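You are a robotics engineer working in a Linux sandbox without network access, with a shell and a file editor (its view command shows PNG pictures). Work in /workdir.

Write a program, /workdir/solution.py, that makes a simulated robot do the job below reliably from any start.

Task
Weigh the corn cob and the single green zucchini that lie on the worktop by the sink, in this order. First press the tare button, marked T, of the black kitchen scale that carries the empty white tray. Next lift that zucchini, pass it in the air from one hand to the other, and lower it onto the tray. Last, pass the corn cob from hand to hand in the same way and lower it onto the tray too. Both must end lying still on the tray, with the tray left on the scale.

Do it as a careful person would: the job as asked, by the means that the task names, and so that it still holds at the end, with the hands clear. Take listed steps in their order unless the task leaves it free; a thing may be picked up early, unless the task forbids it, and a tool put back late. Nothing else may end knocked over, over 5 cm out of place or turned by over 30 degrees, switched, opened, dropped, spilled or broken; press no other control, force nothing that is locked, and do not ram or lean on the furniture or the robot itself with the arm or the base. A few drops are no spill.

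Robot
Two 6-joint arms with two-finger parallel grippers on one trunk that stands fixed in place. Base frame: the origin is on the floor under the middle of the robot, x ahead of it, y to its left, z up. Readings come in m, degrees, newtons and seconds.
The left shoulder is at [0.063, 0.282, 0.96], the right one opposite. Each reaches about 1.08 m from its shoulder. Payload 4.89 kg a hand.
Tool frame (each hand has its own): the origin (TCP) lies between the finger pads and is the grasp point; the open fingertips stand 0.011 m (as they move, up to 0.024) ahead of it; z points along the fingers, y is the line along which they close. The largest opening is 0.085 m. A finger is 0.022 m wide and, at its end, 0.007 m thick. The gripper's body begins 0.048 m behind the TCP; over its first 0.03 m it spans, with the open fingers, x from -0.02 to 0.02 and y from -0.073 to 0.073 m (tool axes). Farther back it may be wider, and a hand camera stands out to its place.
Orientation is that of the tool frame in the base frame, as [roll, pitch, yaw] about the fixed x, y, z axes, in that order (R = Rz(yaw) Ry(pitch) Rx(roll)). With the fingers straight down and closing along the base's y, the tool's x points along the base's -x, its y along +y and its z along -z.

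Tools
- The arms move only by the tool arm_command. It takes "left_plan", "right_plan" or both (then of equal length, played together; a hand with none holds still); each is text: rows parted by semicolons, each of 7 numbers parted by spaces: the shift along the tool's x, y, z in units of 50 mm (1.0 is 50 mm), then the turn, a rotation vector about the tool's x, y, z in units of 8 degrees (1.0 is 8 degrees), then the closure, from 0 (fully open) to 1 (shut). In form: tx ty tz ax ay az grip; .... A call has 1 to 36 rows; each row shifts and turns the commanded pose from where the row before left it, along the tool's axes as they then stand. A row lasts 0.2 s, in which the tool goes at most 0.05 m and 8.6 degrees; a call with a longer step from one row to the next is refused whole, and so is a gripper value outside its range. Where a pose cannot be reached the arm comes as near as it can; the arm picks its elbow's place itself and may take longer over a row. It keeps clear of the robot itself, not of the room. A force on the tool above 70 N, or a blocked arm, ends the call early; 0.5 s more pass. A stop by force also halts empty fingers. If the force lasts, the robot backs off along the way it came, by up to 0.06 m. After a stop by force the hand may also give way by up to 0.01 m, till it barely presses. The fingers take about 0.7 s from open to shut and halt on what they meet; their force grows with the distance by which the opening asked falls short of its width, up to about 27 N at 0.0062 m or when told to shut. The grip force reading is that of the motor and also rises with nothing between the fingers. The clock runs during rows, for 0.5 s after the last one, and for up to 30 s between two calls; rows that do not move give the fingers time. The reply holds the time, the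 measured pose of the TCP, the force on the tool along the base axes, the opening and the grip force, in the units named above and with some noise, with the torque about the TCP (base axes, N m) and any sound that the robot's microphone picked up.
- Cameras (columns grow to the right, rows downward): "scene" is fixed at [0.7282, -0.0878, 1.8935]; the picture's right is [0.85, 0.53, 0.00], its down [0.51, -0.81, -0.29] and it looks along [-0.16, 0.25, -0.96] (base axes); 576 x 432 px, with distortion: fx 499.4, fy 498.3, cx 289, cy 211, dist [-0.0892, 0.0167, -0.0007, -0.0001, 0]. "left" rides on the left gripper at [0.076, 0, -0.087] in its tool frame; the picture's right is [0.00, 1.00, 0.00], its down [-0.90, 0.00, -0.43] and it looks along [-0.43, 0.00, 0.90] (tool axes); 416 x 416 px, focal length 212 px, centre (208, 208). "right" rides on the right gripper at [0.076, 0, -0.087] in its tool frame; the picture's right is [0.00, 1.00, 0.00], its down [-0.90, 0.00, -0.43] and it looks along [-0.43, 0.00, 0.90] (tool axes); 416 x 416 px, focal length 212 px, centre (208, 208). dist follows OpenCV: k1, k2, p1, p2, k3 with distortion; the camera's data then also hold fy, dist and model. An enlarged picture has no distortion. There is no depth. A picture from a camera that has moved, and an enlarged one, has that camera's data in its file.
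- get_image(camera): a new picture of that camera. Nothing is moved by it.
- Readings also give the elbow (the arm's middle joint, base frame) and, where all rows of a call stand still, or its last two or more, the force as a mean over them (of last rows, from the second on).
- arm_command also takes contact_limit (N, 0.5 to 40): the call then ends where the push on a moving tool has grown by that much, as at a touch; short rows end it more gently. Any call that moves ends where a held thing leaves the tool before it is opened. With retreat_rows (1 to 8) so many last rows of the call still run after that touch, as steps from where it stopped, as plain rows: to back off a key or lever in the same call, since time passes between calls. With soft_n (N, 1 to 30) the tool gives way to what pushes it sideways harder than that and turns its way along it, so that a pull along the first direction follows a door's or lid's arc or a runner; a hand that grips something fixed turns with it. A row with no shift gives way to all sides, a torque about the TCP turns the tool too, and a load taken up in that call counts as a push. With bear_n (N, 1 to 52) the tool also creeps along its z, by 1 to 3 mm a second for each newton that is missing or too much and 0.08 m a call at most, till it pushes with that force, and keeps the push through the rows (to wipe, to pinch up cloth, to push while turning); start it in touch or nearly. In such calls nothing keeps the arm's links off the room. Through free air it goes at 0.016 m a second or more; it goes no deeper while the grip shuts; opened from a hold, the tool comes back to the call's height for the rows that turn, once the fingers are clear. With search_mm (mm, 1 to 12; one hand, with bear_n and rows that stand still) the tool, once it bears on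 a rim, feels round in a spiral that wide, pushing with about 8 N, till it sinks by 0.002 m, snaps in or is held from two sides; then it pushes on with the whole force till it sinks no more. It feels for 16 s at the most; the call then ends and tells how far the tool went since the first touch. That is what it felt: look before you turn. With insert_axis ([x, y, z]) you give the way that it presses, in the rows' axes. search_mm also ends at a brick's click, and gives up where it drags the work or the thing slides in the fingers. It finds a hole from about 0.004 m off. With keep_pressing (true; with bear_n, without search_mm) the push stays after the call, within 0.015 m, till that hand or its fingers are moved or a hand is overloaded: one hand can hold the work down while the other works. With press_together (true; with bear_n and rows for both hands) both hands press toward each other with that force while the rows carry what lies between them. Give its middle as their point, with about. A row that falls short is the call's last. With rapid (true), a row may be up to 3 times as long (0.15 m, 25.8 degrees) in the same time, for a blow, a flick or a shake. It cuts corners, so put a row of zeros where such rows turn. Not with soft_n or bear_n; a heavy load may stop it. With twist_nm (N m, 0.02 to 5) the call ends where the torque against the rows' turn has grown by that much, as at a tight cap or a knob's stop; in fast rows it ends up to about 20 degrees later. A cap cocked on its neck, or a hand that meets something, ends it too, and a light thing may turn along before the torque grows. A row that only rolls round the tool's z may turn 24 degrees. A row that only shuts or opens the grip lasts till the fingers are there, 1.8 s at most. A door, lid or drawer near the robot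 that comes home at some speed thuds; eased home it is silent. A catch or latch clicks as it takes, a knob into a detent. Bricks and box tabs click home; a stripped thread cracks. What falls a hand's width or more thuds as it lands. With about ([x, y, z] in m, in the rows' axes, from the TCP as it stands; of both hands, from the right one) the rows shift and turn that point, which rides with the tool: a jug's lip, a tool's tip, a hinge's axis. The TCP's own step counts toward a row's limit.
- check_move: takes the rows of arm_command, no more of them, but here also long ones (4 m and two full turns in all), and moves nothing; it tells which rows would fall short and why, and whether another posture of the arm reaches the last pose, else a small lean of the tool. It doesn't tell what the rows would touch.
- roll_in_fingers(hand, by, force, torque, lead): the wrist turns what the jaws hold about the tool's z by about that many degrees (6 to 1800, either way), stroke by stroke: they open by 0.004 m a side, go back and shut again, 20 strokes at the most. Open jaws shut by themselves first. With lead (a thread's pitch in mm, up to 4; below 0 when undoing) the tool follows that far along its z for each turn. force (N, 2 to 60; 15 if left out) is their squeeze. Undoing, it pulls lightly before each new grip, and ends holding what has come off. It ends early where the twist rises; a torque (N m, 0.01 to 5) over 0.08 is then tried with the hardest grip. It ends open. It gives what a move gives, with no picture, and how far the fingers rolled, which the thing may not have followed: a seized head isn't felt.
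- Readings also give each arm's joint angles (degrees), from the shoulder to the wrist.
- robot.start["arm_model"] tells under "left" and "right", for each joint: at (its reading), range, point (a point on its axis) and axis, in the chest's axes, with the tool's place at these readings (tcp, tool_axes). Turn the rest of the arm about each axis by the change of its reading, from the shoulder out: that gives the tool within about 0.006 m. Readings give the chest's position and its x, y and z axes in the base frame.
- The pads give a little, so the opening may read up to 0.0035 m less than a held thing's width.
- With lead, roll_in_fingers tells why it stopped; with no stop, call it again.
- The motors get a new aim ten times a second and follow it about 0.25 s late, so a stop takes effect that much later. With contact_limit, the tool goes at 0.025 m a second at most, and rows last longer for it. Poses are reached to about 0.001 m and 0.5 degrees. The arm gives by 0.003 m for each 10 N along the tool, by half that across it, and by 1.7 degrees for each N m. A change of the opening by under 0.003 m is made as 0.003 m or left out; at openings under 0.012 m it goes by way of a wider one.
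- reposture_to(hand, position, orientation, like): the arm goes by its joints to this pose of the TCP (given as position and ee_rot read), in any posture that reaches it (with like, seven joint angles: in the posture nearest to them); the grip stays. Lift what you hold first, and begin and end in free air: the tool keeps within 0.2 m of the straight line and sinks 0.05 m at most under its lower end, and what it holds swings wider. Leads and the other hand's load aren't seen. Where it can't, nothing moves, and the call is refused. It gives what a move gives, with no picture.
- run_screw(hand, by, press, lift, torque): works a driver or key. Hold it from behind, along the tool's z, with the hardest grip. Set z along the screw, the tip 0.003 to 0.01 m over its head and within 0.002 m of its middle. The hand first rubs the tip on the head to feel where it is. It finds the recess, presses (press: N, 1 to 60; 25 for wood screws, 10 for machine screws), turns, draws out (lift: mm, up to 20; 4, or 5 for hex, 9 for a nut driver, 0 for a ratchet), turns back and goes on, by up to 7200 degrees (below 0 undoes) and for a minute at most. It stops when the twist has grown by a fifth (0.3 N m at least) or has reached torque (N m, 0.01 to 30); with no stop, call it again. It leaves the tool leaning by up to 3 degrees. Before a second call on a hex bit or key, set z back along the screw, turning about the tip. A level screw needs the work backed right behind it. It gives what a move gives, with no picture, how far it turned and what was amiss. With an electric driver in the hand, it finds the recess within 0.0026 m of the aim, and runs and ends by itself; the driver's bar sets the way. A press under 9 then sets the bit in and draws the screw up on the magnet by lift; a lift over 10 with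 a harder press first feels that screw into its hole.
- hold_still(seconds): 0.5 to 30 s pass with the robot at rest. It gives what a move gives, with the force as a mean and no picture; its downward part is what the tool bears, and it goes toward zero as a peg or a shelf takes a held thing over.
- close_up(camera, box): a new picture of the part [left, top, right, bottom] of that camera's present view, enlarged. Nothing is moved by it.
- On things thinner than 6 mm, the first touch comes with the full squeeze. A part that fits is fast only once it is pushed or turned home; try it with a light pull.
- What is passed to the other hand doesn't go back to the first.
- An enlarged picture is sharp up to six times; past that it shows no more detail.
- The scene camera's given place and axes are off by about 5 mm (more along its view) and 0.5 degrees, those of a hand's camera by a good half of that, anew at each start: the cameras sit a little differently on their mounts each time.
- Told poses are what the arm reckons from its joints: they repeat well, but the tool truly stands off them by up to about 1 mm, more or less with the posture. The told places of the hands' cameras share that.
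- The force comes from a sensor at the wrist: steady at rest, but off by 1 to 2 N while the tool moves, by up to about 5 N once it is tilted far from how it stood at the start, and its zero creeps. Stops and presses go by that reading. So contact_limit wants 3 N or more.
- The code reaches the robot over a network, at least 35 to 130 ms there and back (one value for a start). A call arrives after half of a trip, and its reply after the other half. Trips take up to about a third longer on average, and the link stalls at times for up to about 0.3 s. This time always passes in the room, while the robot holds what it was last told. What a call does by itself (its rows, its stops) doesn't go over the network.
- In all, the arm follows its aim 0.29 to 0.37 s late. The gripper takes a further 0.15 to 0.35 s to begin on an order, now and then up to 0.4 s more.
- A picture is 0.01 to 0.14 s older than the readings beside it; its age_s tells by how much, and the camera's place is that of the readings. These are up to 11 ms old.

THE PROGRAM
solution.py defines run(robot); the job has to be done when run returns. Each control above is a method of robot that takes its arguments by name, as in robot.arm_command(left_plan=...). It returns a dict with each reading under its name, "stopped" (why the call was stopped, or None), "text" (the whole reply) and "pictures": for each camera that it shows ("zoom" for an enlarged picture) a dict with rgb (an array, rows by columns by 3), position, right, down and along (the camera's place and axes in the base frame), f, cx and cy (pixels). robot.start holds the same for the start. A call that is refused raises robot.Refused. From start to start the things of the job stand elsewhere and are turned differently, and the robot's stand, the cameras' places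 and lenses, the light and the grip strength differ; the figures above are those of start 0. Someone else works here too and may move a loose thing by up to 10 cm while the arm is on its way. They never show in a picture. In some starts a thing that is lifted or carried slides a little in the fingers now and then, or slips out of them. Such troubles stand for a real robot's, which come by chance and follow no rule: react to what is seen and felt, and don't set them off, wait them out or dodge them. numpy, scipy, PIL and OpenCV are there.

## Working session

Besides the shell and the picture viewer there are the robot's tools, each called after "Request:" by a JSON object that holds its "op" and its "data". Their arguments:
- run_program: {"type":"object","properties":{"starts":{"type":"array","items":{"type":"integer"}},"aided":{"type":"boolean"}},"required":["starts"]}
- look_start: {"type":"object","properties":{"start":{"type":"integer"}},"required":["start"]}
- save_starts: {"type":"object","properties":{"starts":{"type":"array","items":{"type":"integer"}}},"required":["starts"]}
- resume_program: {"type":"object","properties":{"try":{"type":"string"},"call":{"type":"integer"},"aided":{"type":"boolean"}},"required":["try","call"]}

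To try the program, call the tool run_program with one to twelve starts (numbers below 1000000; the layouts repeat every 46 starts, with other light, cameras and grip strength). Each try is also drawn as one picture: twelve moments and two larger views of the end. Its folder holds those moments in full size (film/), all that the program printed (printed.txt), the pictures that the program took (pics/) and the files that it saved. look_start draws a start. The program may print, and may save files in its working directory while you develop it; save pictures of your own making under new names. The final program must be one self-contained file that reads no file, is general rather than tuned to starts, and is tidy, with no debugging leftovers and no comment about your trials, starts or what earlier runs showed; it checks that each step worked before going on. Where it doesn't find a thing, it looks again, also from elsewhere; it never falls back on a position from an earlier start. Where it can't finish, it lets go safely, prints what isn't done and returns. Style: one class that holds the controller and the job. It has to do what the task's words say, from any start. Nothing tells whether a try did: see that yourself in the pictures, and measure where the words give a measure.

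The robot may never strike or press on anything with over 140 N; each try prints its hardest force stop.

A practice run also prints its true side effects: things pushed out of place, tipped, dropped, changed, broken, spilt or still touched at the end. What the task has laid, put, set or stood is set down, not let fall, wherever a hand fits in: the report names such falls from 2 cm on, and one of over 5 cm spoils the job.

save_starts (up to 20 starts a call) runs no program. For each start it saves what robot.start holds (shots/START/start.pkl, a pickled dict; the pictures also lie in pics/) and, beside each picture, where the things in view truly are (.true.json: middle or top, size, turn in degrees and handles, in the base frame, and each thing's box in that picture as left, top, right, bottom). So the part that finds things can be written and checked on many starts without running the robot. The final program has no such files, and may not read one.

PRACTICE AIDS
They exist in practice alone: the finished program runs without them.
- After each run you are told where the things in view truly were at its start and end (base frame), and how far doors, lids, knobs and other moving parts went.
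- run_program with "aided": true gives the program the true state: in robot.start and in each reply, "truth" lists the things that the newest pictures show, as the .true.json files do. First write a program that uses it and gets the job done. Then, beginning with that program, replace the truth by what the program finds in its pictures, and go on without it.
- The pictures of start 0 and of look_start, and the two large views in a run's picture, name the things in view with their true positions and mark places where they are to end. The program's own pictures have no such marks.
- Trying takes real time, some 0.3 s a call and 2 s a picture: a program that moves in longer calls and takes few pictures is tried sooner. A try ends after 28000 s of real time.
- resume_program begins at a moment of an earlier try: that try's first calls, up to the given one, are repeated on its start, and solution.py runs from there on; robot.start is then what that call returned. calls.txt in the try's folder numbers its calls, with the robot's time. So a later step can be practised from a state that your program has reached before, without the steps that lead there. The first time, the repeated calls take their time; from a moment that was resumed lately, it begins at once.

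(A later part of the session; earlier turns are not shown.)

```bash
cd /workdir && sed -n 330,760p job.py
```

```text
        options = []
        for hand in SIDE:
            cost = (lean / 10) ** 2 + (yaw / 30) ** 2 + self._reach_cost(hand, tools)
            cost += self._reach_cost(hand, self._backed(tools))
            best, total = self._cheapest(cost, lambda i: self._gap_cost(self._room_gap(
                self._body(hand, self._pose(z=0.004) @ tools[i], SHUT), None)))
            options.append((total, hand, best))
        total, hand, best = min(options)
        if not np.isfinite(total):
            raise RuntimeError("the tare button is out of reach")
        return hand, tools[best]

    def _plan_pick(self, thing, hands):
        """The best hold beside the lying vegetable's middle, leaving room for the other hand."""
        end, along, lean, flip, depth, roll, skew, opening = self._grid(
            (0, 180), thing.holds, range(-10, 61, 10), (0, 180), (0.004, 0.008, 0.012, 0.016),
            range(-35, 36, 7), (-16, -8, 0, 8, 16), (0.062, 0.072, WIDE))
        cost = (self._hold_cost(thing, along, lean, depth) + (roll / 20) ** 2 + (skew / 7) ** 2
                + (WIDE - opening) * 30)
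        tools = thing.lying @ self._hold(end, along, lean, flip, depth, roll, skew)
        lying = np.broadcast_to(thing.lying, tools.shape)
        options = []
        for hand in hands:
            turn = Rotation.from_matrix(self.aim[hand][:3, :3].T @ tools[:, :3, :3]).magnitude()
            best, total = self._best_landing(thing, hand, tools, lying, opening, cost + 0.3 * turn)
            options.append((total - 10 * SIDE[hand] * thing.lying[1, 3], hand, best))
        total, hand, best = min(options)
        if not np.isfinite(total):
            raise RuntimeError("no hold on it can be reached")
        grip = self._hold(end[best], along[best], lean[best], flip[best], depth[best])
        return SimpleNamespace(hand=hand, tool=tools[best], grip=grip, opening=opening[best])

    def _plan_placing(self, thing, hand, grips, grip_cost, spots, spot_cost):
        """The best of the given holds and spots for laying the vegetable down."""
        grip, spot, tools, cost = self._placings(grips, grip_cost, spots, spot_cost)
        opening = 2 * thing.radius + 0.014
        best, total = self._best_landing(
            thing, hand, tools, spots[spot], np.full(len(cost), opening), cost)
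        if not np.isfinite(total):
            raise RuntimeError("no place for it can be reached")
        return SimpleNamespace(tool=tools[best], grip=grips[grip[best]], opening=opening)

    def _placings(self, grips, grip_cost, spots, spot_cost):
        """Every hold at every spot, rolled about the vegetable's axis in several ways."""
        rolls = np.arange(-30, 31, 10 if len(grips) > 1 else 5)
        grip, spot, roll = self._grid(range(len(grips)), range(len(spots)), range(len(rolls)))
        rolled = self._pose(roll=rolls)[:, None] @ grips
        cost = (grip_cost + np.zeros(len(grips)))[grip] + spot_cost[spot] + (rolls[roll] / 20) ** 2
        return grip, spot, spots[spot] @ rolled[roll, grip], cost

    def _second_holds(self, thing, end, along):
        lean, flip, depth = self._grid((10, 25, 40, 52), (0, 180), (0.004, 0.009, 0.014))
        return self._hold(end, along, lean, flip, depth), self._hold_cost(thing, along, lean, depth)

    def _plan_meeting(self, thing):
        """Where and how both hands hold the vegetable at once, low over the worktop."""
        giver, taker = thing.holder, OTHER[thing.holder]
        hold, held_at = inv(thing.in_hand), self._held_at(thing)
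        along = np.clip(HAND_SPACING - abs(held_at), 0.012, thing.holds[-1])
        grips, grip_cost = self._second_holds(thing, 180 * (held_at > 0), along)
        grip = self._plan_placing(thing, taker, grips, grip_cost, *self._tray_spots(thing)).grip

        turns = np.arange(-180, 180, 15)
        taking = self._pose(roll=turns) @ grip
        backs = (0, 0.015, 0.03, 0.05)
        gaps = [self._gap_between(self._hand(self._backed(hold, a), giver_opening),
                                  self._hand(self._backed(taking, b), taker_opening))
                for back in backs for a, b, giver_opening, taker_opening in (
                    (0, back, 2 * thing.radius, WIDE), (back, 0, WIDE, 2 * thing.radius))]
        turn_cost = self._gap_cost(np.min(gaps, axis=0))

        x, y, z, pitch, yaw = self._grid(
            (0.72, 0.78, 0.84), (-0.1, 0, 0.1), (1.02, 1.06, 1.11), (-20, 0, 20), range(0, 360, 15))
        sites = self._pose(x, y, z, pitch=pitch, yaw=yaw)
        site_cost = (z - 1.02) * 40 + (pitch / 15) ** 2 + abs(y) * 3 + (0.84 - x) * 5
        rolls = np.arange(-75, 76, 15)
        rolled = sites[:, None] @ self._pose(roll=rolls)
        tools, costs = {}, {}
        for hand, held in ((giver, hold), (taker, grip)):
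            tools[hand] = rolled @ held
            costs[hand] = (self._reach_cost(hand, tools[hand]) + (rolls / 70) ** 2
                           + self._reach_cost(hand, self._backed(tools[hand])))
        travel = self._joints_for(giver, tools[giver]) - self._joints_for(giver, self.aim[giver])
        costs[giver] += np.nan_to_num(abs(travel).max(axis=-1)) / 200
        site, first, second = self._grid(range(len(sites)), range(len(rolls)), range(len(rolls)))
        turn = (rolls[second] - rolls[first] - turns[0]) // 15
        cost = (site_cost[site] + costs[giver][site, first] + costs[taker][site, second]
                + turn_cost[turn])

        def crowding(i):
            giving, taking = tools[giver][site[i], first[i]], tools[taker][site[i], second[i]]
            arms = self._arm(giver, giving), self._arm(taker, taking)
            bodies = self._body(giver, giving, WIDE), self._body(taker, taking, WIDE)
            gaps = [self._room_gap(body, thing) - 0.015 for body in bodies]
            gaps += [self._room_gap(self._carry(sites[site[i]], thing.spheres), thing) - 0.02]
            gaps += [self._gap_between(arm, body) - 0.03 for arm, body in zip(arms, bodies[::-1])]
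            return self._gap_cost(np.min(gaps, axis=0))

        best, total = self._cheapest(cost, crowding)
        if not np.isfinite(total):
            raise RuntimeError("the hands cannot meet on it as it is held")
        return SimpleNamespace(
            giver=tools[giver][site[best], first[best]], grip=grip,
            taker=tools[taker][site[best], second[best]], turn=self._pose(roll=turns[turn[best]]))

    def _tray_spots(self, thing, make_room=True):
        """Poses on the tray, over the scale and off the rim, that leave room for the other one."""
        x, y, yaw = self._grid(
            np.arange(-0.06, 0.061, 0.012), np.arange(-0.075, 0.076, 0.025), range(0, 360, 15))
        spots = self._pose(x, y, TRAY_FLOOR + thing.radius, yaw=yaw)
        spheres = self._carry(spots, thing.spheres)
        margin = -(self._outline(spheres, TRAY_HALF) + spheres[..., 3]).max(axis=-1) - TRAY_WALL
        spots = self.tray @ spots
        gap = np.minimum(margin, self._room_gap(self._carry(
            self._pose(z=0.01) @ spots, thing.spheres), thing, floors=False) - 0.008)
        cost = self._gap_cost(gap, wanted=0.016) + (x / 0.08) ** 2 + (y / 0.12) ** 2
        spots, cost = spots[np.isfinite(cost)], cost[np.isfinite(cost)]
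        for later in self.things:
            if make_room and later is not thing and not later.set_down and len(spots):
                cost += self._hindrance(thing, spots, later)
        if not len(spots):
            raise RuntimeError("the tray has no room for it")
        keep = np.argsort(cost)[:700]
        return spots[keep], cost[keep]

    def _hindrance(self, thing, spots, later):
        """For each spot, the cost of the best way to lay the later vegetable down beside it."""
        on_the_right = later.lying is None or later.lying[1, 3] < self.tray[1, 3]
        hand = "left" if on_the_right else "right"
        places, place_cost = self._tray_spots(later, make_room=False)
        _, place, tools, cost = self._placings(
            *self._second_holds(later, 0, later.holds[0]), places, place_cost)
        opening = np.full(len(cost), 2 * later.radius + 0.014)
        cost = self._landing_cost(later, hand, tools, places[place], opening, cost)
        order = np.argsort(cost)
        best = order[np.unique(place[order], return_index=True)[1]]
        least = np.full(len(spots), 30.0)
        for i in best[np.isfinite(cost[best])]:
            spheres = np.vstack([self._hand(tools[i], opening[i]),
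                                 self._carry(places[place[i]], later.spheres + (0, 0, 0, 0.012))])
            gap = self._gap_to(thing, spots, spheres)
            least = np.minimum(least, cost[i] + self._gap_cost(gap, wanted=0.02))
        return least

    def _worktop_spots(self, thing):
        """Free poses on the worktop that both hands can reach."""
        x, y, yaw = self._grid(
            np.arange(0.70, 0.96, 0.05), np.arange(-0.35, 0.26, 0.05), range(0, 360, 30))
        spots = self._pose(x, y, WORKTOP + thing.radius, yaw=yaw)
        gap = self._room_gap(self._carry(spots, thing.spheres), thing, floors=False)
        cost = self._gap_cost(gap - 0.01, wanted=0.03) + (abs(x - 0.75) + abs(y)) * 5
        cost[self._floor_height(spots[:, :2, 3]) > WORKTOP] = np.inf
        return spots, cost

    def _best_landing(self, thing, hand, tools, lying, opening, cost):
        """The cheapest of the poses in which the hand takes or leaves a lying vegetable."""
        def crowding(i):
            gaps = []
            for back in (0, 0.015, 0.035, 0.06):
                body = self._body(hand, self._backed(tools[i], back), opening[i])
                gaps += [self._room_gap(body, thing), 1.5 * self._gap_to(thing, lying[i], body)]
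            gaps.append(self._room_gap(self._hand(tools[i], 1.9 * thing.radius), thing))
            return self._gap_cost(np.min(gaps, axis=0))

        return self._cheapest(self._landing_cost(thing, hand, tools, lying, opening, cost), crowding)

    def _landing_cost(self, thing, hand, tools, lying, opening, cost):
        """Adds the quick terms: the fingers' height over the ground, and the arm's reach."""
        ground = lying[:, 2, 3] - thing.radius
        height = np.empty(len(tools))
        for width in np.unique(opening):
            pick = opening == width
            spheres = np.vstack([self._hand_shape(w)[:22] for w in (width, 1.9 * thing.radius)])
            height[pick] = (tools[pick, 2, :3] @ spheres[:, :3].T - spheres[:, 3]).min(axis=1)
        cost = cost + np.where(height + tools[:, 2, 3] - ground > 0.002, 0, np.inf)
        for stage in (lambda t: t, self._lifted, self._backed):
            left = np.isfinite(cost)
            cost[left] += self._reach_cost(hand, stage(tools[left])) / 2
        return cost

    def _hold(self, end, along, lean, flip, depth, roll=0, skew=0):
        """The tool's pose in a vegetable's frame: astride one half, leaning toward that end."""
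        return (self._pose(yaw=end) @ self._pose(x=along, roll=roll, yaw=skew)
                @ self._pose(pitch=lean) @ self._pose(z=depth, roll=180, yaw=flip))

    @staticmethod
    def _hold_cost(thing, along, lean, depth):
        return (((along - thing.holds[0]) / 0.008) ** 2 + ((lean - 8) / 30) ** 2
                + ((depth - 0.004) / 0.006) ** 2)

    def _reach_cost(self, hand, tools):
        """Rises near a stretched elbow, a straight wrist and the joints' ends; else near zero."""
        _, _, elbow, tilt, wrist, spin = np.moveaxis(self._joints_for(hand, tools), -1, 0)
        cost = ((np.maximum(35 - elbow, 0) / 16) ** 2 + (np.maximum(abs(spin) - 150, 0) / 20) ** 2
                + (np.maximum(abs(wrist - 90) - 45, 0) / 15) ** 2)
        fine = ((elbow > 8) & (elbow < 150) & (tilt > 25) & (tilt < 255)
                & (abs(wrist - 90) < 72) & (abs(spin) < 171))
        return np.where(fine, cost, np.inf)

    @staticmethod
    def _gap_cost(gap, wanted=WANTED_GAP):
        return np.where(gap > 0, 8 * (np.maximum(wanted - gap, 0) / wanted) ** 2, np.inf)

    @staticmethod
    def _cheapest(cost, extra_cost, batch=150, limit=9000):
        """The index and total of the cheapest option; the dear extra cost is worked out lazily."""
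        order = np.argsort(cost)[:limit]
        order = order[np.isfinite(cost[order])]
        best, least = 0, np.inf
        for start in range(0, len(order), batch):
            some = order[start:start + batch]
            if cost[some[0]] >= least:
                break
            total = cost[some] + extra_cost(some)
            if total.min() < least:
                best, least = some[total.argmin()], total.min()
        return best, least

    # ------------------------------------------------------------------ shapes and gaps

    @staticmethod
    def _finger_tip(opening):
        """How far the fingertips stand ahead of the TCP; the fingers swing on links."""
        return np.sqrt(0.0571 ** 2 - (opening / 2 - 0.005) ** 2) - 0.0325

    def _hand_shape(self, opening):
        """The gripper as spheres in the tool frame; the first 22 are the ends of the fingers."""
        face, tip = opening / 2, self._finger_tip(opening)
        knuckle = np.array([face + 0.0245, tip - 0.052])
        crank = np.array([0.062 - 0.09 * max(0.04 - opening, 0), -0.066 - 0.26 * opening])
        joint, root = np.array([face + 0.007, tip - 0.043]), np.array([0.013, -0.08])
        finger = [(0.0085, face + 0.005, tip - 0.002, 0.002), (0.0085, face + 0.002, tip - 0.002, 0.002),
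                  (0.005, face + 0.009, tip - 0.011, 0.005), (0.005, face + 0.007, tip - 0.024, 0.007),
                  (0.007, *knuckle, 0.008)]
        links = [(0.005, face + 0.007, tip - 0.034, 0.008)]
        links += [(0.007, *(knuckle + t * (crank - knuckle)), 0.008) for t in (0.33, 0.67, 1)]
        links += [(0.011, *(joint + t * (root - joint)), 0.008) for t in (0, 0.25, 0.5, 0.75)]
        mirrors = np.array([(1, 1, 1, 1), (-1, 1, 1, 1), (1, -1, 1, 1), (-1, -1, 1, 1)])
        mounts = [(0.081, 0, -0.102, 0.022), (-0.043, 0, -0.103, 0.024)]
        housing = [(0, 0.011, -0.067, 0.018), (0, -0.011, -0.067, 0.018), (0, 0.025, -0.087, 0.022),
                   (0, -0.025, -0.087, 0.022), (0, 0, -0.125, 0.042), (0, 0, -0.165, 0.042)]
        return np.vstack([(mirrors[:, None] * finger).reshape(-1, 4), mounts,
                          (mirrors[:, None] * links).reshape(-1, 4), housing])

    def _hand(self, tools, opening):
        widths, which = np.unique(opening, return_inverse=True)
        shapes = np.array([self._hand_shape(width) for width in widths])
        return self._carry(tools, shapes[which.reshape(np.shape(opening))])

    def _arm(self, hand, tools):
        """The arm's links, from the shoulder to the gripper, as spheres."""
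        shoulder, elbow, forearm_end, wrist_start, wrist, inward = self._links(
            hand, self._joints_for(hand, tools))[1]
        along = tools[..., :3, 2]
        links = ((shoulder + 0.138 * inward, elbow + 0.138 * inward, 0.06, 5),
                 (elbow + 0.06 * inward, elbow, 0.065, 2), (elbow, forearm_end, 0.042, 8),
                 (forearm_end - 0.02 * inward, wrist_start, 0.046, 4),
                 (1.3 * wrist_start - 0.3 * wrist, wrist, 0.046, 4),
                 (wrist - 0.025 * along, wrist + 0.05 * along, 0.045, 3))
        spheres = [np.insert(a + t * (b - a), 3, radius, axis=-1)
                   for a, b, radius, count in links for t in np.linspace(0, 1, count)]
        return np.nan_to_num(np.stack(spheres, axis=-2), nan=0.0)

    def _body(self, hand, tools, opening):
        return np.concatenate([self._hand(tools, opening), self._arm(hand, tools)], axis=-2)

    def _lowest_finger(self, hand):
        tips = self._hand(self._tool(hand), self.opening[hand])[:20, :3]
        return tips[tips[:, 2].argmin()]

    def _room_gap(self, spheres, handled, floors=True):
        """The least gap to the room and the things in it. Level surfaces are known more
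        exactly than the rest, so a gap above them counts threefold."""
        centres, radii, height = spheres[..., :3], spheres[..., 3], spheres[..., 2]
        over_top = np.maximum(WORK_CENTRE[0] - WORK_HALF[0] - centres[..., 0], 0)
        level = np.where(over_top > 0, np.hypot(over_top, np.maximum(height - WORKTOP, 0)),
                         height - WORKTOP)
        gap = WALL_X + 0.01 - centres[..., 0]
        if self.tray is not None:
            scale = self._outline(self._carry(
                inv(self.scale @ self._pose(x=SCALE_MIDDLE)), spheres), SCALE_HALF) - 0.004
            tray = self._outline(self._carry(inv(self.tray), spheres), TRAY_HALF)
            for outline, top in ((scale, SCALE_TOP), (tray, TRAY_FLOOR)):
                level = np.minimum(level, np.hypot(np.maximum(outline, 0), np.maximum(height - top, 0)))
            rim = np.maximum(abs(tray + TRAY_WALL / 2) - TRAY_WALL / 2, 0)
            gap = np.minimum(gap, np.hypot(rim, np.maximum(height - TRAY_RIM, 0)))
        if self.clutter is not None:
            gap = np.minimum(gap, self.clutter.query(centres, distance_upper_bound=0.12)[0] + 0.004)
        gap = gap - radii
        if floors:
            gap = np.minimum(gap, 3 * (level - radii))
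        gap = gap.min(axis=-1)
        for thing in self.things:
            if thing is not handled and thing.lying is not None:
                gap = np.minimum(gap, self._gap_to(thing, thing.lying, spheres))
        return gap

    def _gap_to(self, thing, poses, spheres):
        """The least gap between the spheres and a vegetable at the given pose or poses."""
        offsets = spheres[..., :3] - poses[..., None, :3, 3]
        axis = poses[..., None, :3, 0]
        along = np.clip((offsets * axis).sum(axis=-1), thing.spheres[0, 0], thing.spheres[-1, 0])
        radius = np.interp(along, thing.stations, thing.radii)
        return (norm(offsets - along[..., None] * axis, axis=-1) - radius - spheres[..., 3]).min(axis=-1)

    @staticmethod
    def _gap_between(first, second):
        distance = norm(first[..., :, None, :3] - second[..., None, :, :3], axis=-1)
        return (distance - first[..., :, None, 3] - second[..., None, :, 3]).min(axis=(-1, -2))

    @staticmethod
    def _outline(points, half):
        """Signed distance in x and y from the edge of a rectangle about the origin."""
        beyond = abs(points[..., :2]) - half
        return norm(np.maximum(beyond, 0), axis=-1) + np.minimum(beyond.max(axis=-1), 0)

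    def _floor_height(self, places):
        """The height of the worktop, scale, tray or rim at the given x and y."""
        height = np.full(places.shape[:-1], WORKTOP)
        if self.tray is not None:
            body = self.scale @ self._pose(x=SCALE_MIDDLE)
            scale = self._outline((places - body[:2, 3]) @ body[:2, :2], SCALE_HALF)
            tray = self._outline((places - self.tray[:2, 3]) @ self.tray[:2, :2], TRAY_HALF)
            height = np.select([tray < -TRAY_WALL, tray < 0, scale < 0],
                               [TRAY_FLOOR, TRAY_RIM, SCALE_TOP], height)
        return height

    def _resting(self, thing, x, y, yaw):
        """The pose in which a vegetable at this place lies on what is under it."""
        along = np.arange(thing.stations[0] + 0.014, thing.stations[-1] - 0.014, 0.003)
        places = (x, y) + np.outer(along, (np.cos(np.radians(yaw)), np.sin(np.radians(yaw))))
        lowest = self._floor_height(places) + np.interp(along, thing.stations, thing.radii)
        slopes = np.linspace(-0.5, 0.5, 101)
        middles = (lowest - np.outer(slopes, along)).max(axis=1) + 0.001 * abs(slopes)
        pitch = -np.degrees(np.arctan(slopes[middles.argmin()]))
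        return self._pose(x, y, middles.min(), pitch=pitch, yaw=yaw)

    # ------------------------------------------------------------------ kinematics

    @staticmethod
    def _pose(x=0.0, y=0.0, z=0.0, roll=0.0, pitch=0.0, yaw=0.0):
        """Poses from places and fixed-axis angles; arrays are broadcast."""
        x, y, z, *angles = np.broadcast_arrays(x, y, z, roll, pitch, yaw)
        (cr, cp, cy), (sr, sp, sy) = np.cos(np.radians(angles)), np.sin(np.radians(angles))
        rows = np.array([[cy * cp, cy * sp * sr - sy * cr, cy * sp * cr + sy * sr, x],
                         [sy * cp, sy * sp * sr + cy * cr, sy * sp * cr - cy * sr, y],
                         [-sp, cp * sr, cp * cr, z], [0 * sp, 0 * sp, 0 * sp, 0 * sp + 1]])
        return np.ascontiguousarray(np.moveaxis(rows, (0, 1), (-2, -1)))

    @staticmethod
    def _grid(*axes):
        return [values.ravel() for values in np.meshgrid(*axes, indexing="ij")]

    @staticmethod
    def _carry(poses, points):
        """Points or spheres given in a frame, in the frame that its poses are given in."""
        moved = points[..., :3] @ np.swapaxes(poses[..., :3, :3], -1, -2) + poses[..., None, :3, 3]
        rest = np.broadcast_to(points[..., 3:], moved.shape[:-1] + (points.shape[-1] - 3,))
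        return np.concatenate([moved, rest], axis=-1)

    @staticmethod
    def _backed(tools, distance=STAND_OFF):
        """Drawn back along the fingers."""
        moved = tools.copy()
        moved[..., :3, 3] -= distance * tools[..., :3, 2]
        return moved

    @staticmethod
    def _lifted(tools, height=LIFT):
        """Raised, and drawn in a little where the hand leans, which spares the arm's reach."""
        moved = tools.copy()
        moved[..., :2, 3] -= 0.3 * height * tools[..., :2, 2]
        moved[..., 2, 3] += height
        return moved

    @staticmethod
    def _is_near(first, second, distance, angle):
        turn = Rotation.from_matrix(first[:3, :3].T @ second[:3, :3]).magnitude()
        return norm(first[:3, 3] - second[:3, 3]) < distance and np.degrees(turn) < angle

    @staticmethod
    def _joints_for(hand, tools):
        """The six joint angles, with the elbow up, for the tool poses; NaN where out of reach."""
        side, along = SIDE[hand], tools[..., :3, 2]
        wrist = tools[..., :3, 3] - HAND_LENGTH * along - ARM_BASE * (1, side, 1)
        with np.errstate(invalid="ignore", divide="ignore"):
            heading = (np.arctan2(wrist[..., 1], wrist[..., 0])
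                       + side * np.arcsin(WRIST_OFFSET / norm(wrist[..., :2], axis=-1)))
            ahead = np.stack([np.cos(heading), np.sin(heading), 0 * heading], axis=-1)
            across = np.stack([-np.sin(heading), np.cos(heading), 0 * heading], axis=-1)
            link = np.cross(along, across)
            link /= norm(link, axis=-1, keepdims=True)
            out = ((wrist - WRIST_LINK * link) * ahead).sum(axis=-1)
            up = wrist[..., 2] - WRIST_LINK * link[..., 2]
            elbow = np.arccos((out ** 2 + up ** 2 - UPPER_ARM ** 2 - FOREARM ** 2)
                              / (2 * UPPER_ARM * FOREARM))
            shoulder = np.arctan2(out, up) - np.arctan2(
                FOREARM * np.sin(elbow), UPPER_ARM + FOREARM * np.cos(elbow))
            dip = np.arctan2(-link[..., 2], (link * ahead).sum(axis=-1))
            bend = np.arccos(-side * (along * across).sum(axis=-1))
            spin = np.arctan2(-side * (link * tools[..., :3, 1]).sum(axis=-1),
                              -(link * tools[..., :3, 0]).sum(axis=-1))
        return np.degrees(np.stack(
            [-side * heading, shoulder, elbow, shoulder + elbow - dip, bend, spin], axis=-1))

    def _links(self, hand, joints):
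        """The tool poses for joint angles, with the links' ends and the way to the robot's middle."""
        side = SIDE[hand]
        base, shoulder, elbow, tilt, bend, spin = np.moveaxis(joints, -1, 0)
        at_shoulder = self._pose(*ARM_BASE * (1, side, 1), pitch=shoulder, yaw=-side * base)
        at_elbow = at_shoulder @ self._pose(z=UPPER_ARM, pitch=elbow)
        at_forearm_end = at_elbow @ self._pose(z=FOREARM, pitch=-tilt)
        at_wrist_start = at_forearm_end @ self._pose(y=-side * WRIST_OFFSET)
        at_wrist = at_wrist_start @ self._pose(x=WRIST_LINK, roll=side * (bend - 90))
        tools = at_wrist @ self._pose(z=-HAND_LENGTH, roll=180, yaw=180 + side * spin)
        frames = (at_shoulder, at_elbow, at_forearm_end, at_wrist_start, at_wrist)
        return tools, [frame[..., :3, 3] for frame in frames] + [-side * at_shoulder[..., :3, 1]]

    # ------------------------------------------------------------------ moving

    def _note(self, reply):
        self.readings = reply
        return reply

    def _tool(self, hand):
        return self._pose(*self.readings[f"{hand}_position"], *self.readings[f"{hand}_ee_rot"])

    def _rest(self, hand):
        self._travel(hand, self._pose(*REST_PLACE * (1, SIDE[hand], 1), roll=180, yaw=180))

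    def _travel(self, hand, goal):
```

```bash
cd /workdir && sed -n 760,1173p job.py
```

```text
    def _travel(self, hand, goal):
        """Goes to a pose by the joints, on the lowest arc that is clear."""
        if self._is_near(self.aim[hand], goal, 0.002, 1):
            return
        start, end = self._joints_for(hand, self.aim[hand]), self._joints_for(hand, goal)
        if np.isnan(start).any():
            start = np.delete(self.readings[f"{hand}_joint angles"], 2)
        if np.isnan(end).any():
            raise RuntimeError("a pose is out of reach")
        load = next((thing for thing in self.things if thing.holder == hand), None)
        other = self._spheres_now(OTHER[hand])

        def arc(rise, late):
            def path(t):
                joints = start + np.outer(t, end - start)
                joints[:, 5] = start[5] + (end[5] - start[5]) * np.interp(t, late, (0, 1))
                joints[:, 1] -= rise * np.sin(np.pi * t) ** 0.7
                return self._links(hand, joints)[0]
            return path

        def cost(path, rise):
            t = np.linspace(0, 1, 41)
            tools = path(t)
            body = self._body(hand, tools, self.readings[f"{hand}_finger_gap"])
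            if load:
                body = np.concatenate([body, self._carry(tools @ load.in_hand, load.spheres)], axis=1)
            gap = np.minimum(self._room_gap(body, load), self._gap_between(body, other))
            wanted = np.minimum(0.03, np.minimum(gap[0] + 0.1 * t, gap[-1] + 0.1 * (1 - t)))
            return 1000 * (wanted - gap).max() + 0.5 * rise, gap.min() > min(gap[0], gap[-1], 0.004) - 0.003

        options = [(*cost(arc(rise, late), rise), rise, late) for rise in (0, 2, 4, 7, 11, 16, 22)
                   for late in ((0, 1), (0, 0.6), (0.4, 1))]
        _, clear, rise, late = min(options, key=lambda option: (not option[1], option[0]))
        if not clear:
            raise RuntimeError("no clear way was found")
        step, turn = (0.03, 6) if load else (0.045, 8)
        if self._follow(hand, arc(rise, late), step, turn):
            raise RuntimeError(f"the {hand} arm was stopped on its way")

    def _glide(self, hand, goal, step=0.02, **options):
        """Goes to a pose in a straight line; tells whether it was stopped."""
        start = self.aim[hand]
        turn = Rotation.from_matrix(start[:3, :3].T @ goal[:3, :3]).as_rotvec()

        def path(t):
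            poses = self._pose(*(start[:3, 3] + np.outer(t, goal[:3, 3] - start[:3, 3])).T)
            poses[:, :3, :3] = start[:3, :3] @ Rotation.from_rotvec(np.outer(t, turn)).as_matrix()
            return poses

        return self._follow(hand, path, step, 5, **options)

    def _follow(self, hand, path, step, turn, **options):
        """Cuts a path, a function from 0..1 to poses, into rows; free moves start and end softly."""
        t = np.linspace(0, 1, 200)
        shifts, turns = self._steps(path(t))
        effort = np.maximum(norm(shifts, axis=1) / step, norm(turns, axis=1) / turn) + 1e-9
        effort = np.r_[0, np.cumsum(effort)]
        ease = 0 if options else 0.5
        share = np.linspace(0, 1, int(effort[-1] * (1 + ease)) + 3)[1:]
        share -= ease * np.sin(2 * np.pi * share) / (2 * np.pi)
        poses = path(np.interp(np.r_[share, 1] * effort[-1], effort, t))
        stopped = any(self._send(hand, poses[first:first + MAX_ROWS], **options)
                      for first in range(0, len(poses), MAX_ROWS))
        self._check_hold()
        if not stopped and not self._is_near(self._tool(hand), self.aim[hand], 0.006, 4):
            self.aim[hand] = self._tool(hand)
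            raise RuntimeError(f"the {hand} hand fell short of its goal")
        return stopped

    def _grip(self, hand, opening):
        if opening != self.opening[hand] or abs(self.readings[f"{hand}_finger_gap"] - opening) > 0.01:
            self.opening[hand] = opening
            self._send(hand, np.array([self.aim[hand]] * 3))

    def _send(self, hand, poses, **options):
        shifts, turns = self._steps(np.concatenate([self.aim[hand][None], poses]))
        closure = np.full(len(poses), 1 - self.opening[hand] / WIDE)
        rows = np.column_stack([shifts / ROW_SHIFT, turns / ROW_TURN, closure])
        plan = ";".join(" ".join(f"{value:.5f}" for value in row) for row in rows)
        reply = self._note(self.robot.arm_command(**{f"{hand}_plan": plan}, **options))
        self.aim[hand] = self._tool(hand) if reply["stopped"] else poses[-1]
        return bool(reply["stopped"])

    @staticmethod
    def _steps(poses):
        """The shift and the turn from each pose to the next, along its own axes."""
        steps = inv(poses[:-1]) @ poses[1:]
        return steps[:, :3, 3], Rotation.from_matrix(steps[:, :3, :3]).as_rotvec(degrees=True)

    def _spheres_now(self, hand, with_load=True):
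        tool = self._tool(hand)
        parts = [self._body(hand, tool, self.readings[f"{hand}_finger_gap"])]
        parts += [self._carry(tool @ thing.in_hand, thing.spheres)
                  for thing in self.things if with_load and thing.holder == hand]
        return np.vstack(parts)

    # ------------------------------------------------------------------ finding things

    def _survey(self, *needed):
        """With the hands out of the way, finds the scale, the tray, the vegetables and the clutter.
        What is needed and not seen is looked for again, then from the hands."""
        for hand in SIDE:
            self._rest(hand)
        for _ in range(2):
            view = self._look("scene")
            missing = [] if self._find_scale(view) else [None]
            lost = [thing for thing in self.things if not self._find(thing, view)]
            missing += [thing for thing in lost if any(thing is other for other in needed)]
            self._find_clutter(view)
            if not missing:
                return
        for hand, x, y in (("left", 0.70, 0.25), ("right", 0.70, -0.25), ("left", 0.85, 0.10),
                           ("right", 0.85, -0.10), ("left", 0.80, 0.45), ("right", 0.80, -0.55)):
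            self._travel(hand, self._pose(x, y, 1.15, roll=180, pitch=20, yaw=180))
            view = self._look(hand)
            missing = [thing for thing in missing
                       if not (self._find(thing, view) if thing else self._find_scale(view))]
            self._rest(hand)
            if not missing:
                return
        raise RuntimeError(f"the {missing[0].name if missing[0] else 'scale'} cannot be found")

    def _find_scale(self, view):
        """Finds the black panel with its display and T, then the tray's rim behind it."""
        def panel(x, y):
            body = self._outline(np.stack([x, y], axis=-1), (0.024, SCALE_HALF[1]))
            display = (abs(x) < DISPLAY_HALF[0]) & (abs(y) < DISPLAY_HALF[1])
            return ((body < -0.002) & ~display, 1), (display, -0.5), (abs(body - 0.012) < 0.005, -0.5)

        def rim(x, y):
            edge = self._outline(np.stack([x, y], axis=-1), TRAY_HALF) + 0.002
            return (abs(edge) < 0.0015, 1), (abs(abs(edge) - 0.005) < 0.0015, -1)

        darkness = np.clip((-0.7 - view.light) / 0.3, -1, 1)
        guess, score = self._match(view, darkness, self._pose(*WORK_CENTRE, SCALE_TOP), WORK_HALF,
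                                   panel, 0.11, np.arange(-90, 90, 5))
        if score < 0.8:
            return False
        corners = self._carry(guess, np.array([(x, y, 0) for x in (-0.1, 0.1) for y in (-0.1, 0.1)]))
        try:
            self.scale, _ = self._read_panel(self._enlarge(view, corners), guess)
        except RuntimeError:
            return False
        tray, score = self._match(
            view, view.light + view.blue, self.scale @ self._pose(x=TRAY_MIDDLE, z=TRAY_RIM),
            (0.07, 0.07), rim, 0.17, np.arange(-24, 25, 1.5), cell=0.0015)
        self.tray = self._pose(z=-TRAY_RIM) @ tray
        return score > 0.04

    def _read_panel(self, view, guess):
        """The scale's pose from its display and T, and whether the display shows one digit only."""
        cell = 0.0005
        frame = self._pose(z=SCALE_TOP + 0.001 - guess[2, 3]) @ guess
        places, grey = self._lay_flat(view, view.rgb[..., 1], frame, (0.05, 0.11), cell)
        panel = grey[(abs(places[..., 0]) < 0.018) & (abs(places[..., 1]) < 0.07)]
        level = cv2.threshold(panel.astype(np.uint8), 0, 255, cv2.THRESH_OTSU)[0]
        bright = (grey > level).astype(np.uint8)
        contours, family = cv2.findContours(bright, cv2.RETR_CCOMP, cv2.CHAIN_APPROX_NONE)
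        patches = []
        for contour, relatives in zip(contours, family[0] if contours else ()):
            if relatives[3] < 0:
                outline = places[contour[:, 0, 1], contour[:, 0, 0], :2].astype(np.float32)
                middle, size, _ = cv2.minAreaRect(outline)
                patches.append((np.array(middle), np.sort(size)))
        displays = [middle for middle, size in patches if abs(size / 2 - DISPLAY_HALF).max() < 0.003]
        marks = [(abs(norm(middle - display) + BUTTON_Y), display, middle)
                 for display in displays for middle, size in patches
                 if 0.004 < size[0] and size[1] < 0.014 and abs(middle[0] - display[0]) < 0.012]
        if not marks or min(mark[0] for mark in marks) > 0.005:
            raise RuntimeError("the display and the T were not made out")
        _, display, button = min(marks, key=lambda mark: mark[0])
        yaw = np.degrees(np.arctan2(button[0] - display[0], display[1] - button[1]))
        frame = frame @ self._pose(*button, yaw=yaw) @ self._pose(y=-BUTTON_Y)
        places, grey = self._lay_flat(view, view.rgb[..., 1], frame, (0.009, 0.0265), cell)
        ink = places[0, (grey < 0.5 * level + 0.5 * np.percentile(grey, 80)).mean(axis=0) > 0.08, 1]
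        return self._pose(z=-frame[2, 3]) @ frame, len(ink) > 0 and np.ptp(ink) < 0.032

    def _find(self, thing, view, near=None):
        """Finds a lying vegetable, anywhere on the worktop or within a shove of a pose."""
        def outline(x, y):
            along = np.clip(x, thing.coloured_from + 0.008, thing.stations[-1] - 0.008)
            edge = np.hypot(x - along, y) - np.interp(along, thing.stations, thing.radii)
            return (edge < -0.003, 0.5), (abs(edge - 0.010) < 0.005, -0.5)

        evidence = self._evidence(thing, view)
        centre, half = (WORK_CENTRE, WORK_HALF) if near is None else (near[:2, 3], (0.13, 0.13))
        guess, _ = self._match(view, evidence, self._pose(*centre, WORKTOP + 0.03), half,
                               outline, 0.135, np.arange(0, 360, 10))
        starts = [guess, guess @ self._pose(x=thing.coloured_from + thing.stations[-1], yaw=180)]
        starts += [] if near is None else [near]
        starts = [(*pose[:2, 3], np.degrees(np.arctan2(pose[1, 0], pose[0, 0]))) for pose in starts]
        place, match = self._fit(
            [(view, self._sharpened(thing, view, evidence))],
            lambda p: [self._carry(self._resting(thing, *p), thing.skin)], starts, (0.008, 0.008, 6))
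        lying = self._resting(thing, *place)
        found = self._likeness(thing, view, evidence, lying) > 0.55
        if found or near is None:
            thing.lying = lying if found else None
        return found

    def _track(self, thing, cameras):
        """Measures how the vegetable sits between the pads, in which it may slide and swivel."""
        self._check_hold()
        tool = self._tool(thing.holder)
        views = [self._look(camera) for camera in cameras]
        maps = [(view, self._sharpened(thing, view, self._evidence(thing, view))) for view in views]

        def in_hand(p):
            return self._pose(z=p[1], pitch=p[2]) @ thing.in_hand @ self._pose(x=p[0])

        starts = [(slide, 0, swivel) for slide in (0, -0.015, 0.015) for swivel in (0, -20, 20, -45, 45)]
        change, _ = self._fit(maps, lambda p: [self._carry(tool @ in_hand(p), thing.skin)],
                              starts, (0.005, 0.003, 5))
        thing.in_hand = in_hand(change)

    def _find_clutter(self, view):
        """Whatever else is coloured or dark on the worktop, as columns that fit its outline."""
        shade = view.light - cv2.blur(view.light, (61, 61))
        mask = ((view.blue < -0.3) | (view.green > 0.3) | (shade < -0.55)) & ~view.hidden
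        mask = mask.astype(np.uint8)
        known = [(self._carry(thing.lying, thing.spheres + (0, 0, 0, 0.006)))
                 for thing in self.things if thing.lying is not None]
        for spheres in known:
            mask[self._covered(view, spheres)] = 0
        mask = cv2.morphologyEx(mask, cv2.MORPH_OPEN, np.ones((3, 3)))
        mask = cv2.morphologyEx(mask, cv2.MORPH_CLOSE, np.ones((9, 9)))
        columns, points = True, [self.bumps]
        for height in np.arange(0.015, CLUTTER_HEIGHT + 0.001, 0.01):
            frame = self._pose(*WORK_CENTRE, WORKTOP + height)
            places, inside = self._lay_flat(view, mask, frame, np.subtract(WORK_HALF, (0.06, 0)), 0.005)
            places = places + frame[:3, 3]
            if columns is True:
                columns = cv2.dilate((self._floor_height(places[..., :2]) > WORKTOP).astype(np.uint8),
                                     np.ones((7, 7))) == 0
            columns &= inside > 0.5
            points.append(places[columns])
        points = np.vstack(points)
        self.clutter = cKDTree(points) if len(points) else None

    def _calibrate(self, hand):
        """Corrects the hand camera's place by where it sees its own two finger pads."""
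        view, tool = self._look(hand), self._tool(hand)
        face, tip = self.readings[f"{hand}_finger_gap"] / 2, self._finger_tip(WIDE)
        corners = ((0.011, tip - 0.037), (0.011, tip - 0.003), (0.010, tip - 0.001), (0.008, tip))
        pad = np.array([(sign * x, y, z) for x, z in corners for sign in (1, -1)
                        for y in (face, face + 0.001)])
        edges = self._edges(-view.light)
        starts = [(x, y, 0) for x in (-0.004, 0, 0.004) for y in (-0.004, 0, 0.004)]
        shift, _ = self._fit(
            [(view, edges)], lambda p: [self._carry(tool, pad * (1, sign, 1) + p) for sign in (1, -1)],
            starts, (0.002, 0.002, 0.002))
        if norm(shift) < 0.012:
            self.camera_shift[hand] -= shift

    # ------------------------------------------------------------------ pictures

    def _look(self, camera):
        """A new picture, with the robot masked and colours measured against the worktop's."""
        view = self._view(camera, self.robot.get_image(camera=camera)["pictures"][camera])
        robot = np.vstack([self._spheres_now(hand, with_load=False) for hand in SIDE])
        view.hidden = self._covered(view, robot + (0, 0, 0, 0.002))
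        smooth = np.log(cv2.GaussianBlur(view.rgb, (0, 0), 0.8) + 4)
        frame = self._pose(0.88, -0.1, WORKTOP)
        places, colours = self._lay_flat(view, smooth, frame, (0.25, 0.45), 0.006)
        _, seen = self._lay_flat(view, ~view.hidden, frame, (0.25, 0.45), 0.006)
        bare = (seen > 0.99) & (self._floor_height(places[..., :2] + frame[:2, 3]) == WORKTOP)
        white = np.median(colours[bare] if bare.sum() > 200 else smooth[~view.hidden], axis=0)
        red, view.light, blue = np.moveaxis(smooth - white, -1, 0)
        view.green, view.blue = view.light - red, blue - (red + view.light) / 2
        return view

    def _enlarge(self, view, points):
        pixels = np.clip(self._project(view, points), 0, view.rgb.shape[1::-1])
        box = [int(value) for value in (*pixels.min(axis=0), *pixels.max(axis=0))]
        return self._view(view.camera, self.robot.close_up(camera=view.camera, box=box)["pictures"]["zoom"])

    def _view(self, camera, picture):
        shift = self.camera_shift[camera]
        if camera in SIDE:
            shift = self._tool(camera)[:3, :3] @ shift
        return SimpleNamespace(
            camera=camera, rgb=np.asarray(picture["rgb"], np.float32),
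            position=np.asarray(picture["position"]) + shift,
            axes=np.array([picture["right"], picture["down"], picture["along"]]),
            focal=np.array([picture["f"], picture.get("fy", picture["f"])]),
            centre=np.array([picture["cx"], picture["cy"]]) - 0.5,
            distortion=picture.get("dist", (0, 0, 0, 0, 0)))

    @staticmethod
    def _project(view, points):
        local = (points - view.position) @ view.axes.T
        x, y = np.moveaxis(np.clip(local[..., :2] / np.maximum(local[..., 2:], 0.005), -9, 9), -1, 0)
        k1, k2, p1, p2, k3 = view.distortion
        square = np.minimum(x * x + y * y, 1)
        bulge = 1 + square * (k1 + square * (k2 + square * k3))
        return view.centre + view.focal * np.stack(
            [x * bulge + 2 * p1 * x * y + p2 * (square + 2 * x * x),
             y * bulge + 2 * p2 * x * y + p1 * (square + 2 * y * y)], axis=-1)

    def _lay_flat(self, view, image, frame, half, cell):
        """Resamples an image on the frame's x-y plane: the places in that frame, and the values."""
        x, y = (np.arange(-round(h / cell), round(h / cell) + 1) * cell for h in half)
        places = np.stack(np.meshgrid(x, y, [0.0], indexing="ij"), axis=-1)[:, :, 0]
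        pixels = self._project(view, self._carry(frame, places)).astype(np.float32)
        return places, cv2.remap(image.astype(np.float32), pixels, None, cv2.INTER_LINEAR)

    def _covered(self, view, spheres):
        """The pixels that the spheres cover."""
        mask = np.zeros(view.rgb.shape[:2], np.uint8)
        angles = np.linspace(0, 2 * np.pi, 16, endpoint=False)
        for *centre, radius in spheres:
            ray = centre - view.position
            distance = norm(ray)
            if distance > radius + 0.005 and ray @ view.axes[2] > 0.3 * radius:
                across = np.linalg.svd(ray[None])[2][1:]
                ring = np.column_stack([np.cos(angles), np.sin(angles)]) @ across
                ring = centre + ring * radius * distance / np.sqrt(distance ** 2 - radius ** 2)
                cv2.fillConvexPoly(mask, cv2.convexHull(self._project(view, ring).astype(np.int32)), 1)
        return mask > 0

    @staticmethod
    def _evidence(thing, view):
        """For each pixel, from -1 to 1, whether it has the vegetable's colour; 0 where unknown."""
        if thing.name == "zucchini":
            green = cv2.GaussianBlur(view.green, (0, 0), 1.5)
            evidence = np.clip((-0.65 - view.light + 2 * np.clip(green, 0, 0.15)) / 0.25, -1, 1)
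            evidence *= np.where(evidence > 0, np.interp(green, (0, 0.06, 0.35, 0.45), (0.3, 1, 1, -1)), 1)
        else:
            evidence = np.clip((-0.55 - view.blue) / 0.3, -1, 1)
            evidence *= np.where(evidence < 0, np.interp(view.light, (-1.1, -0.8), (0, 1)), 1)
        return np.where(view.hidden, 0, evidence).astype(np.float32)

    def _sharpened(self, thing, view, evidence):
        """The evidence, with a pull toward the edges of the vegetable's kind of colour."""
        tone = np.clip(-view.light, 0, 1.2) if thing.name == "zucchini" else np.clip(-view.blue, 0, 1)
        return np.where(view.hidden, 0, evidence + 4 * self._edges(tone))

    @staticmethod
    def _edges(tone):
        return cv2.GaussianBlur(tone, (0, 0), 0.7) - cv2.GaussianBlur(tone, (0, 0), 2.5)

    def _likeness(self, thing, view, evidence, pose):
        """From -1 to 1: how well the colour fills the outline at this pose, and ends there."""
        masks = []
        for swell in (0.9, 1.15, 1.6):
            skin = thing.skin * (1 + (swell - 1) * 0.3, swell, swell)
            hull = cv2.convexHull(self._project(view, self._carry(pose, skin)).astype(np.int32))
            masks.append((cv2.fillConvexPoly(np.zeros(evidence.shape, np.uint8), hull, 1) > 0, hull))
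        inside, around = masks[0][0] & ~view.hidden, masks[2][0] & ~masks[1][0] & ~view.hidden
        if inside.sum() < 0.45 * cv2.contourArea(masks[0][1]) or not around.any():
            return -1
        return (evidence[inside].mean() - evidence[around].mean()) / 2

    def _match(self, view, image, frame, half, pattern, reach, yaws, cell=0.003):
        """Slides and turns a pattern of weighted regions over a plane; the best pose and score."""
        margin = round(reach / cell)
        places, flat = self._lay_flat(view, image, frame, np.add(half, margin * cell), cell)
        x, y = np.mgrid[-margin:margin + 1, -margin:margin + 1] * cell
        best, best_score = None, -np.inf
        for yaw in yaws:
            cos, sin = np.cos(np.radians(yaw)), np.sin(np.radians(yaw))
            kernel = sum(weight * region / region.sum()
                         for region, weight in pattern(cos * x + sin * y, cos * y - sin * x))
            scores = cv2.matchTemplate(flat, kernel.astype(np.float32), cv2.TM_CCORR)
            _, score, _, (column, row) = cv2.minMaxLoc(scores)
            if score > best_score:
                best, best_score = self._pose(*places[row + margin, column + margin], yaw=yaw), score
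        return frame @ best, best_score

    def _fit(self, maps, solids, starts, steps):
        """The parameters at which the outlines of convex solids take in the most evidence."""
        middle = solids(np.array(starts[0], float))[0].mean(axis=0)
        tables = [(view, np.cumsum(evidence, axis=1), norm(middle - view.position) / view.focal[0])
                  for view, evidence in maps]

        def score(parameters):
            return sum(pixel * self._sum_inside(table, self._project(view, solid))
                       for solid in solids(parameters) for view, table, pixel in tables)

        def climb(parameters, sizes):
            best = score(parameters)
            for size in sizes:
                for _ in range(12):
                    trials = parameters + size * moves
                    scores = [score(trial) for trial in trials]
                    if max(scores) <= best:
                        break
                    best, parameters = max(scores), trials[np.argmax(scores)]
            return best, parameters

        moves = np.column_stack(self._grid(*[(-step, 0, step) for step in steps]))
        moves = moves[np.isin(np.count_nonzero(moves, axis=1), (1, 2))]
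        starts = sorted(np.array(starts, float), key=score, reverse=True)[:3]
        _, parameters = max((climb(start, (1, 0.5, 0.25)) for start in starts), key=lambda r: r[0])
        best, parameters = climb(parameters, (0.12, 0.06))
        return parameters, best

    @staticmethod
    def _sum_inside(table, pixels):
        """The sum of an image inside the pixels' convex hull, from its running sums along rows."""
        hull = cv2.convexHull(pixels.astype(np.float32))[:, 0]
        hull = np.roll(hull, -hull[:, 1].argmin(), axis=0)
        bottom = hull[:, 1].argmax()
        rows = np.arange(max(np.ceil(hull[0, 1]), 0), min(hull[bottom, 1], len(table) - 1)).astype(int)
        sums = []
        for chain in (hull[:bottom + 1], np.vstack([hull[:1], hull[:bottom - 1:-1]])):
            columns = np.clip(np.interp(rows, chain[:, 1], chain[:, 0]) - 0.5, 0, table.shape[1] - 1.001)
            whole, part = columns.astype(int), columns % 1
            sums.append((table[rows, whole] * (1 - part) + table[rows, whole + 1] * part).sum())
        return sums[0] - sums[1]


def run(robot):
    WeighingJob(robot).work()
```

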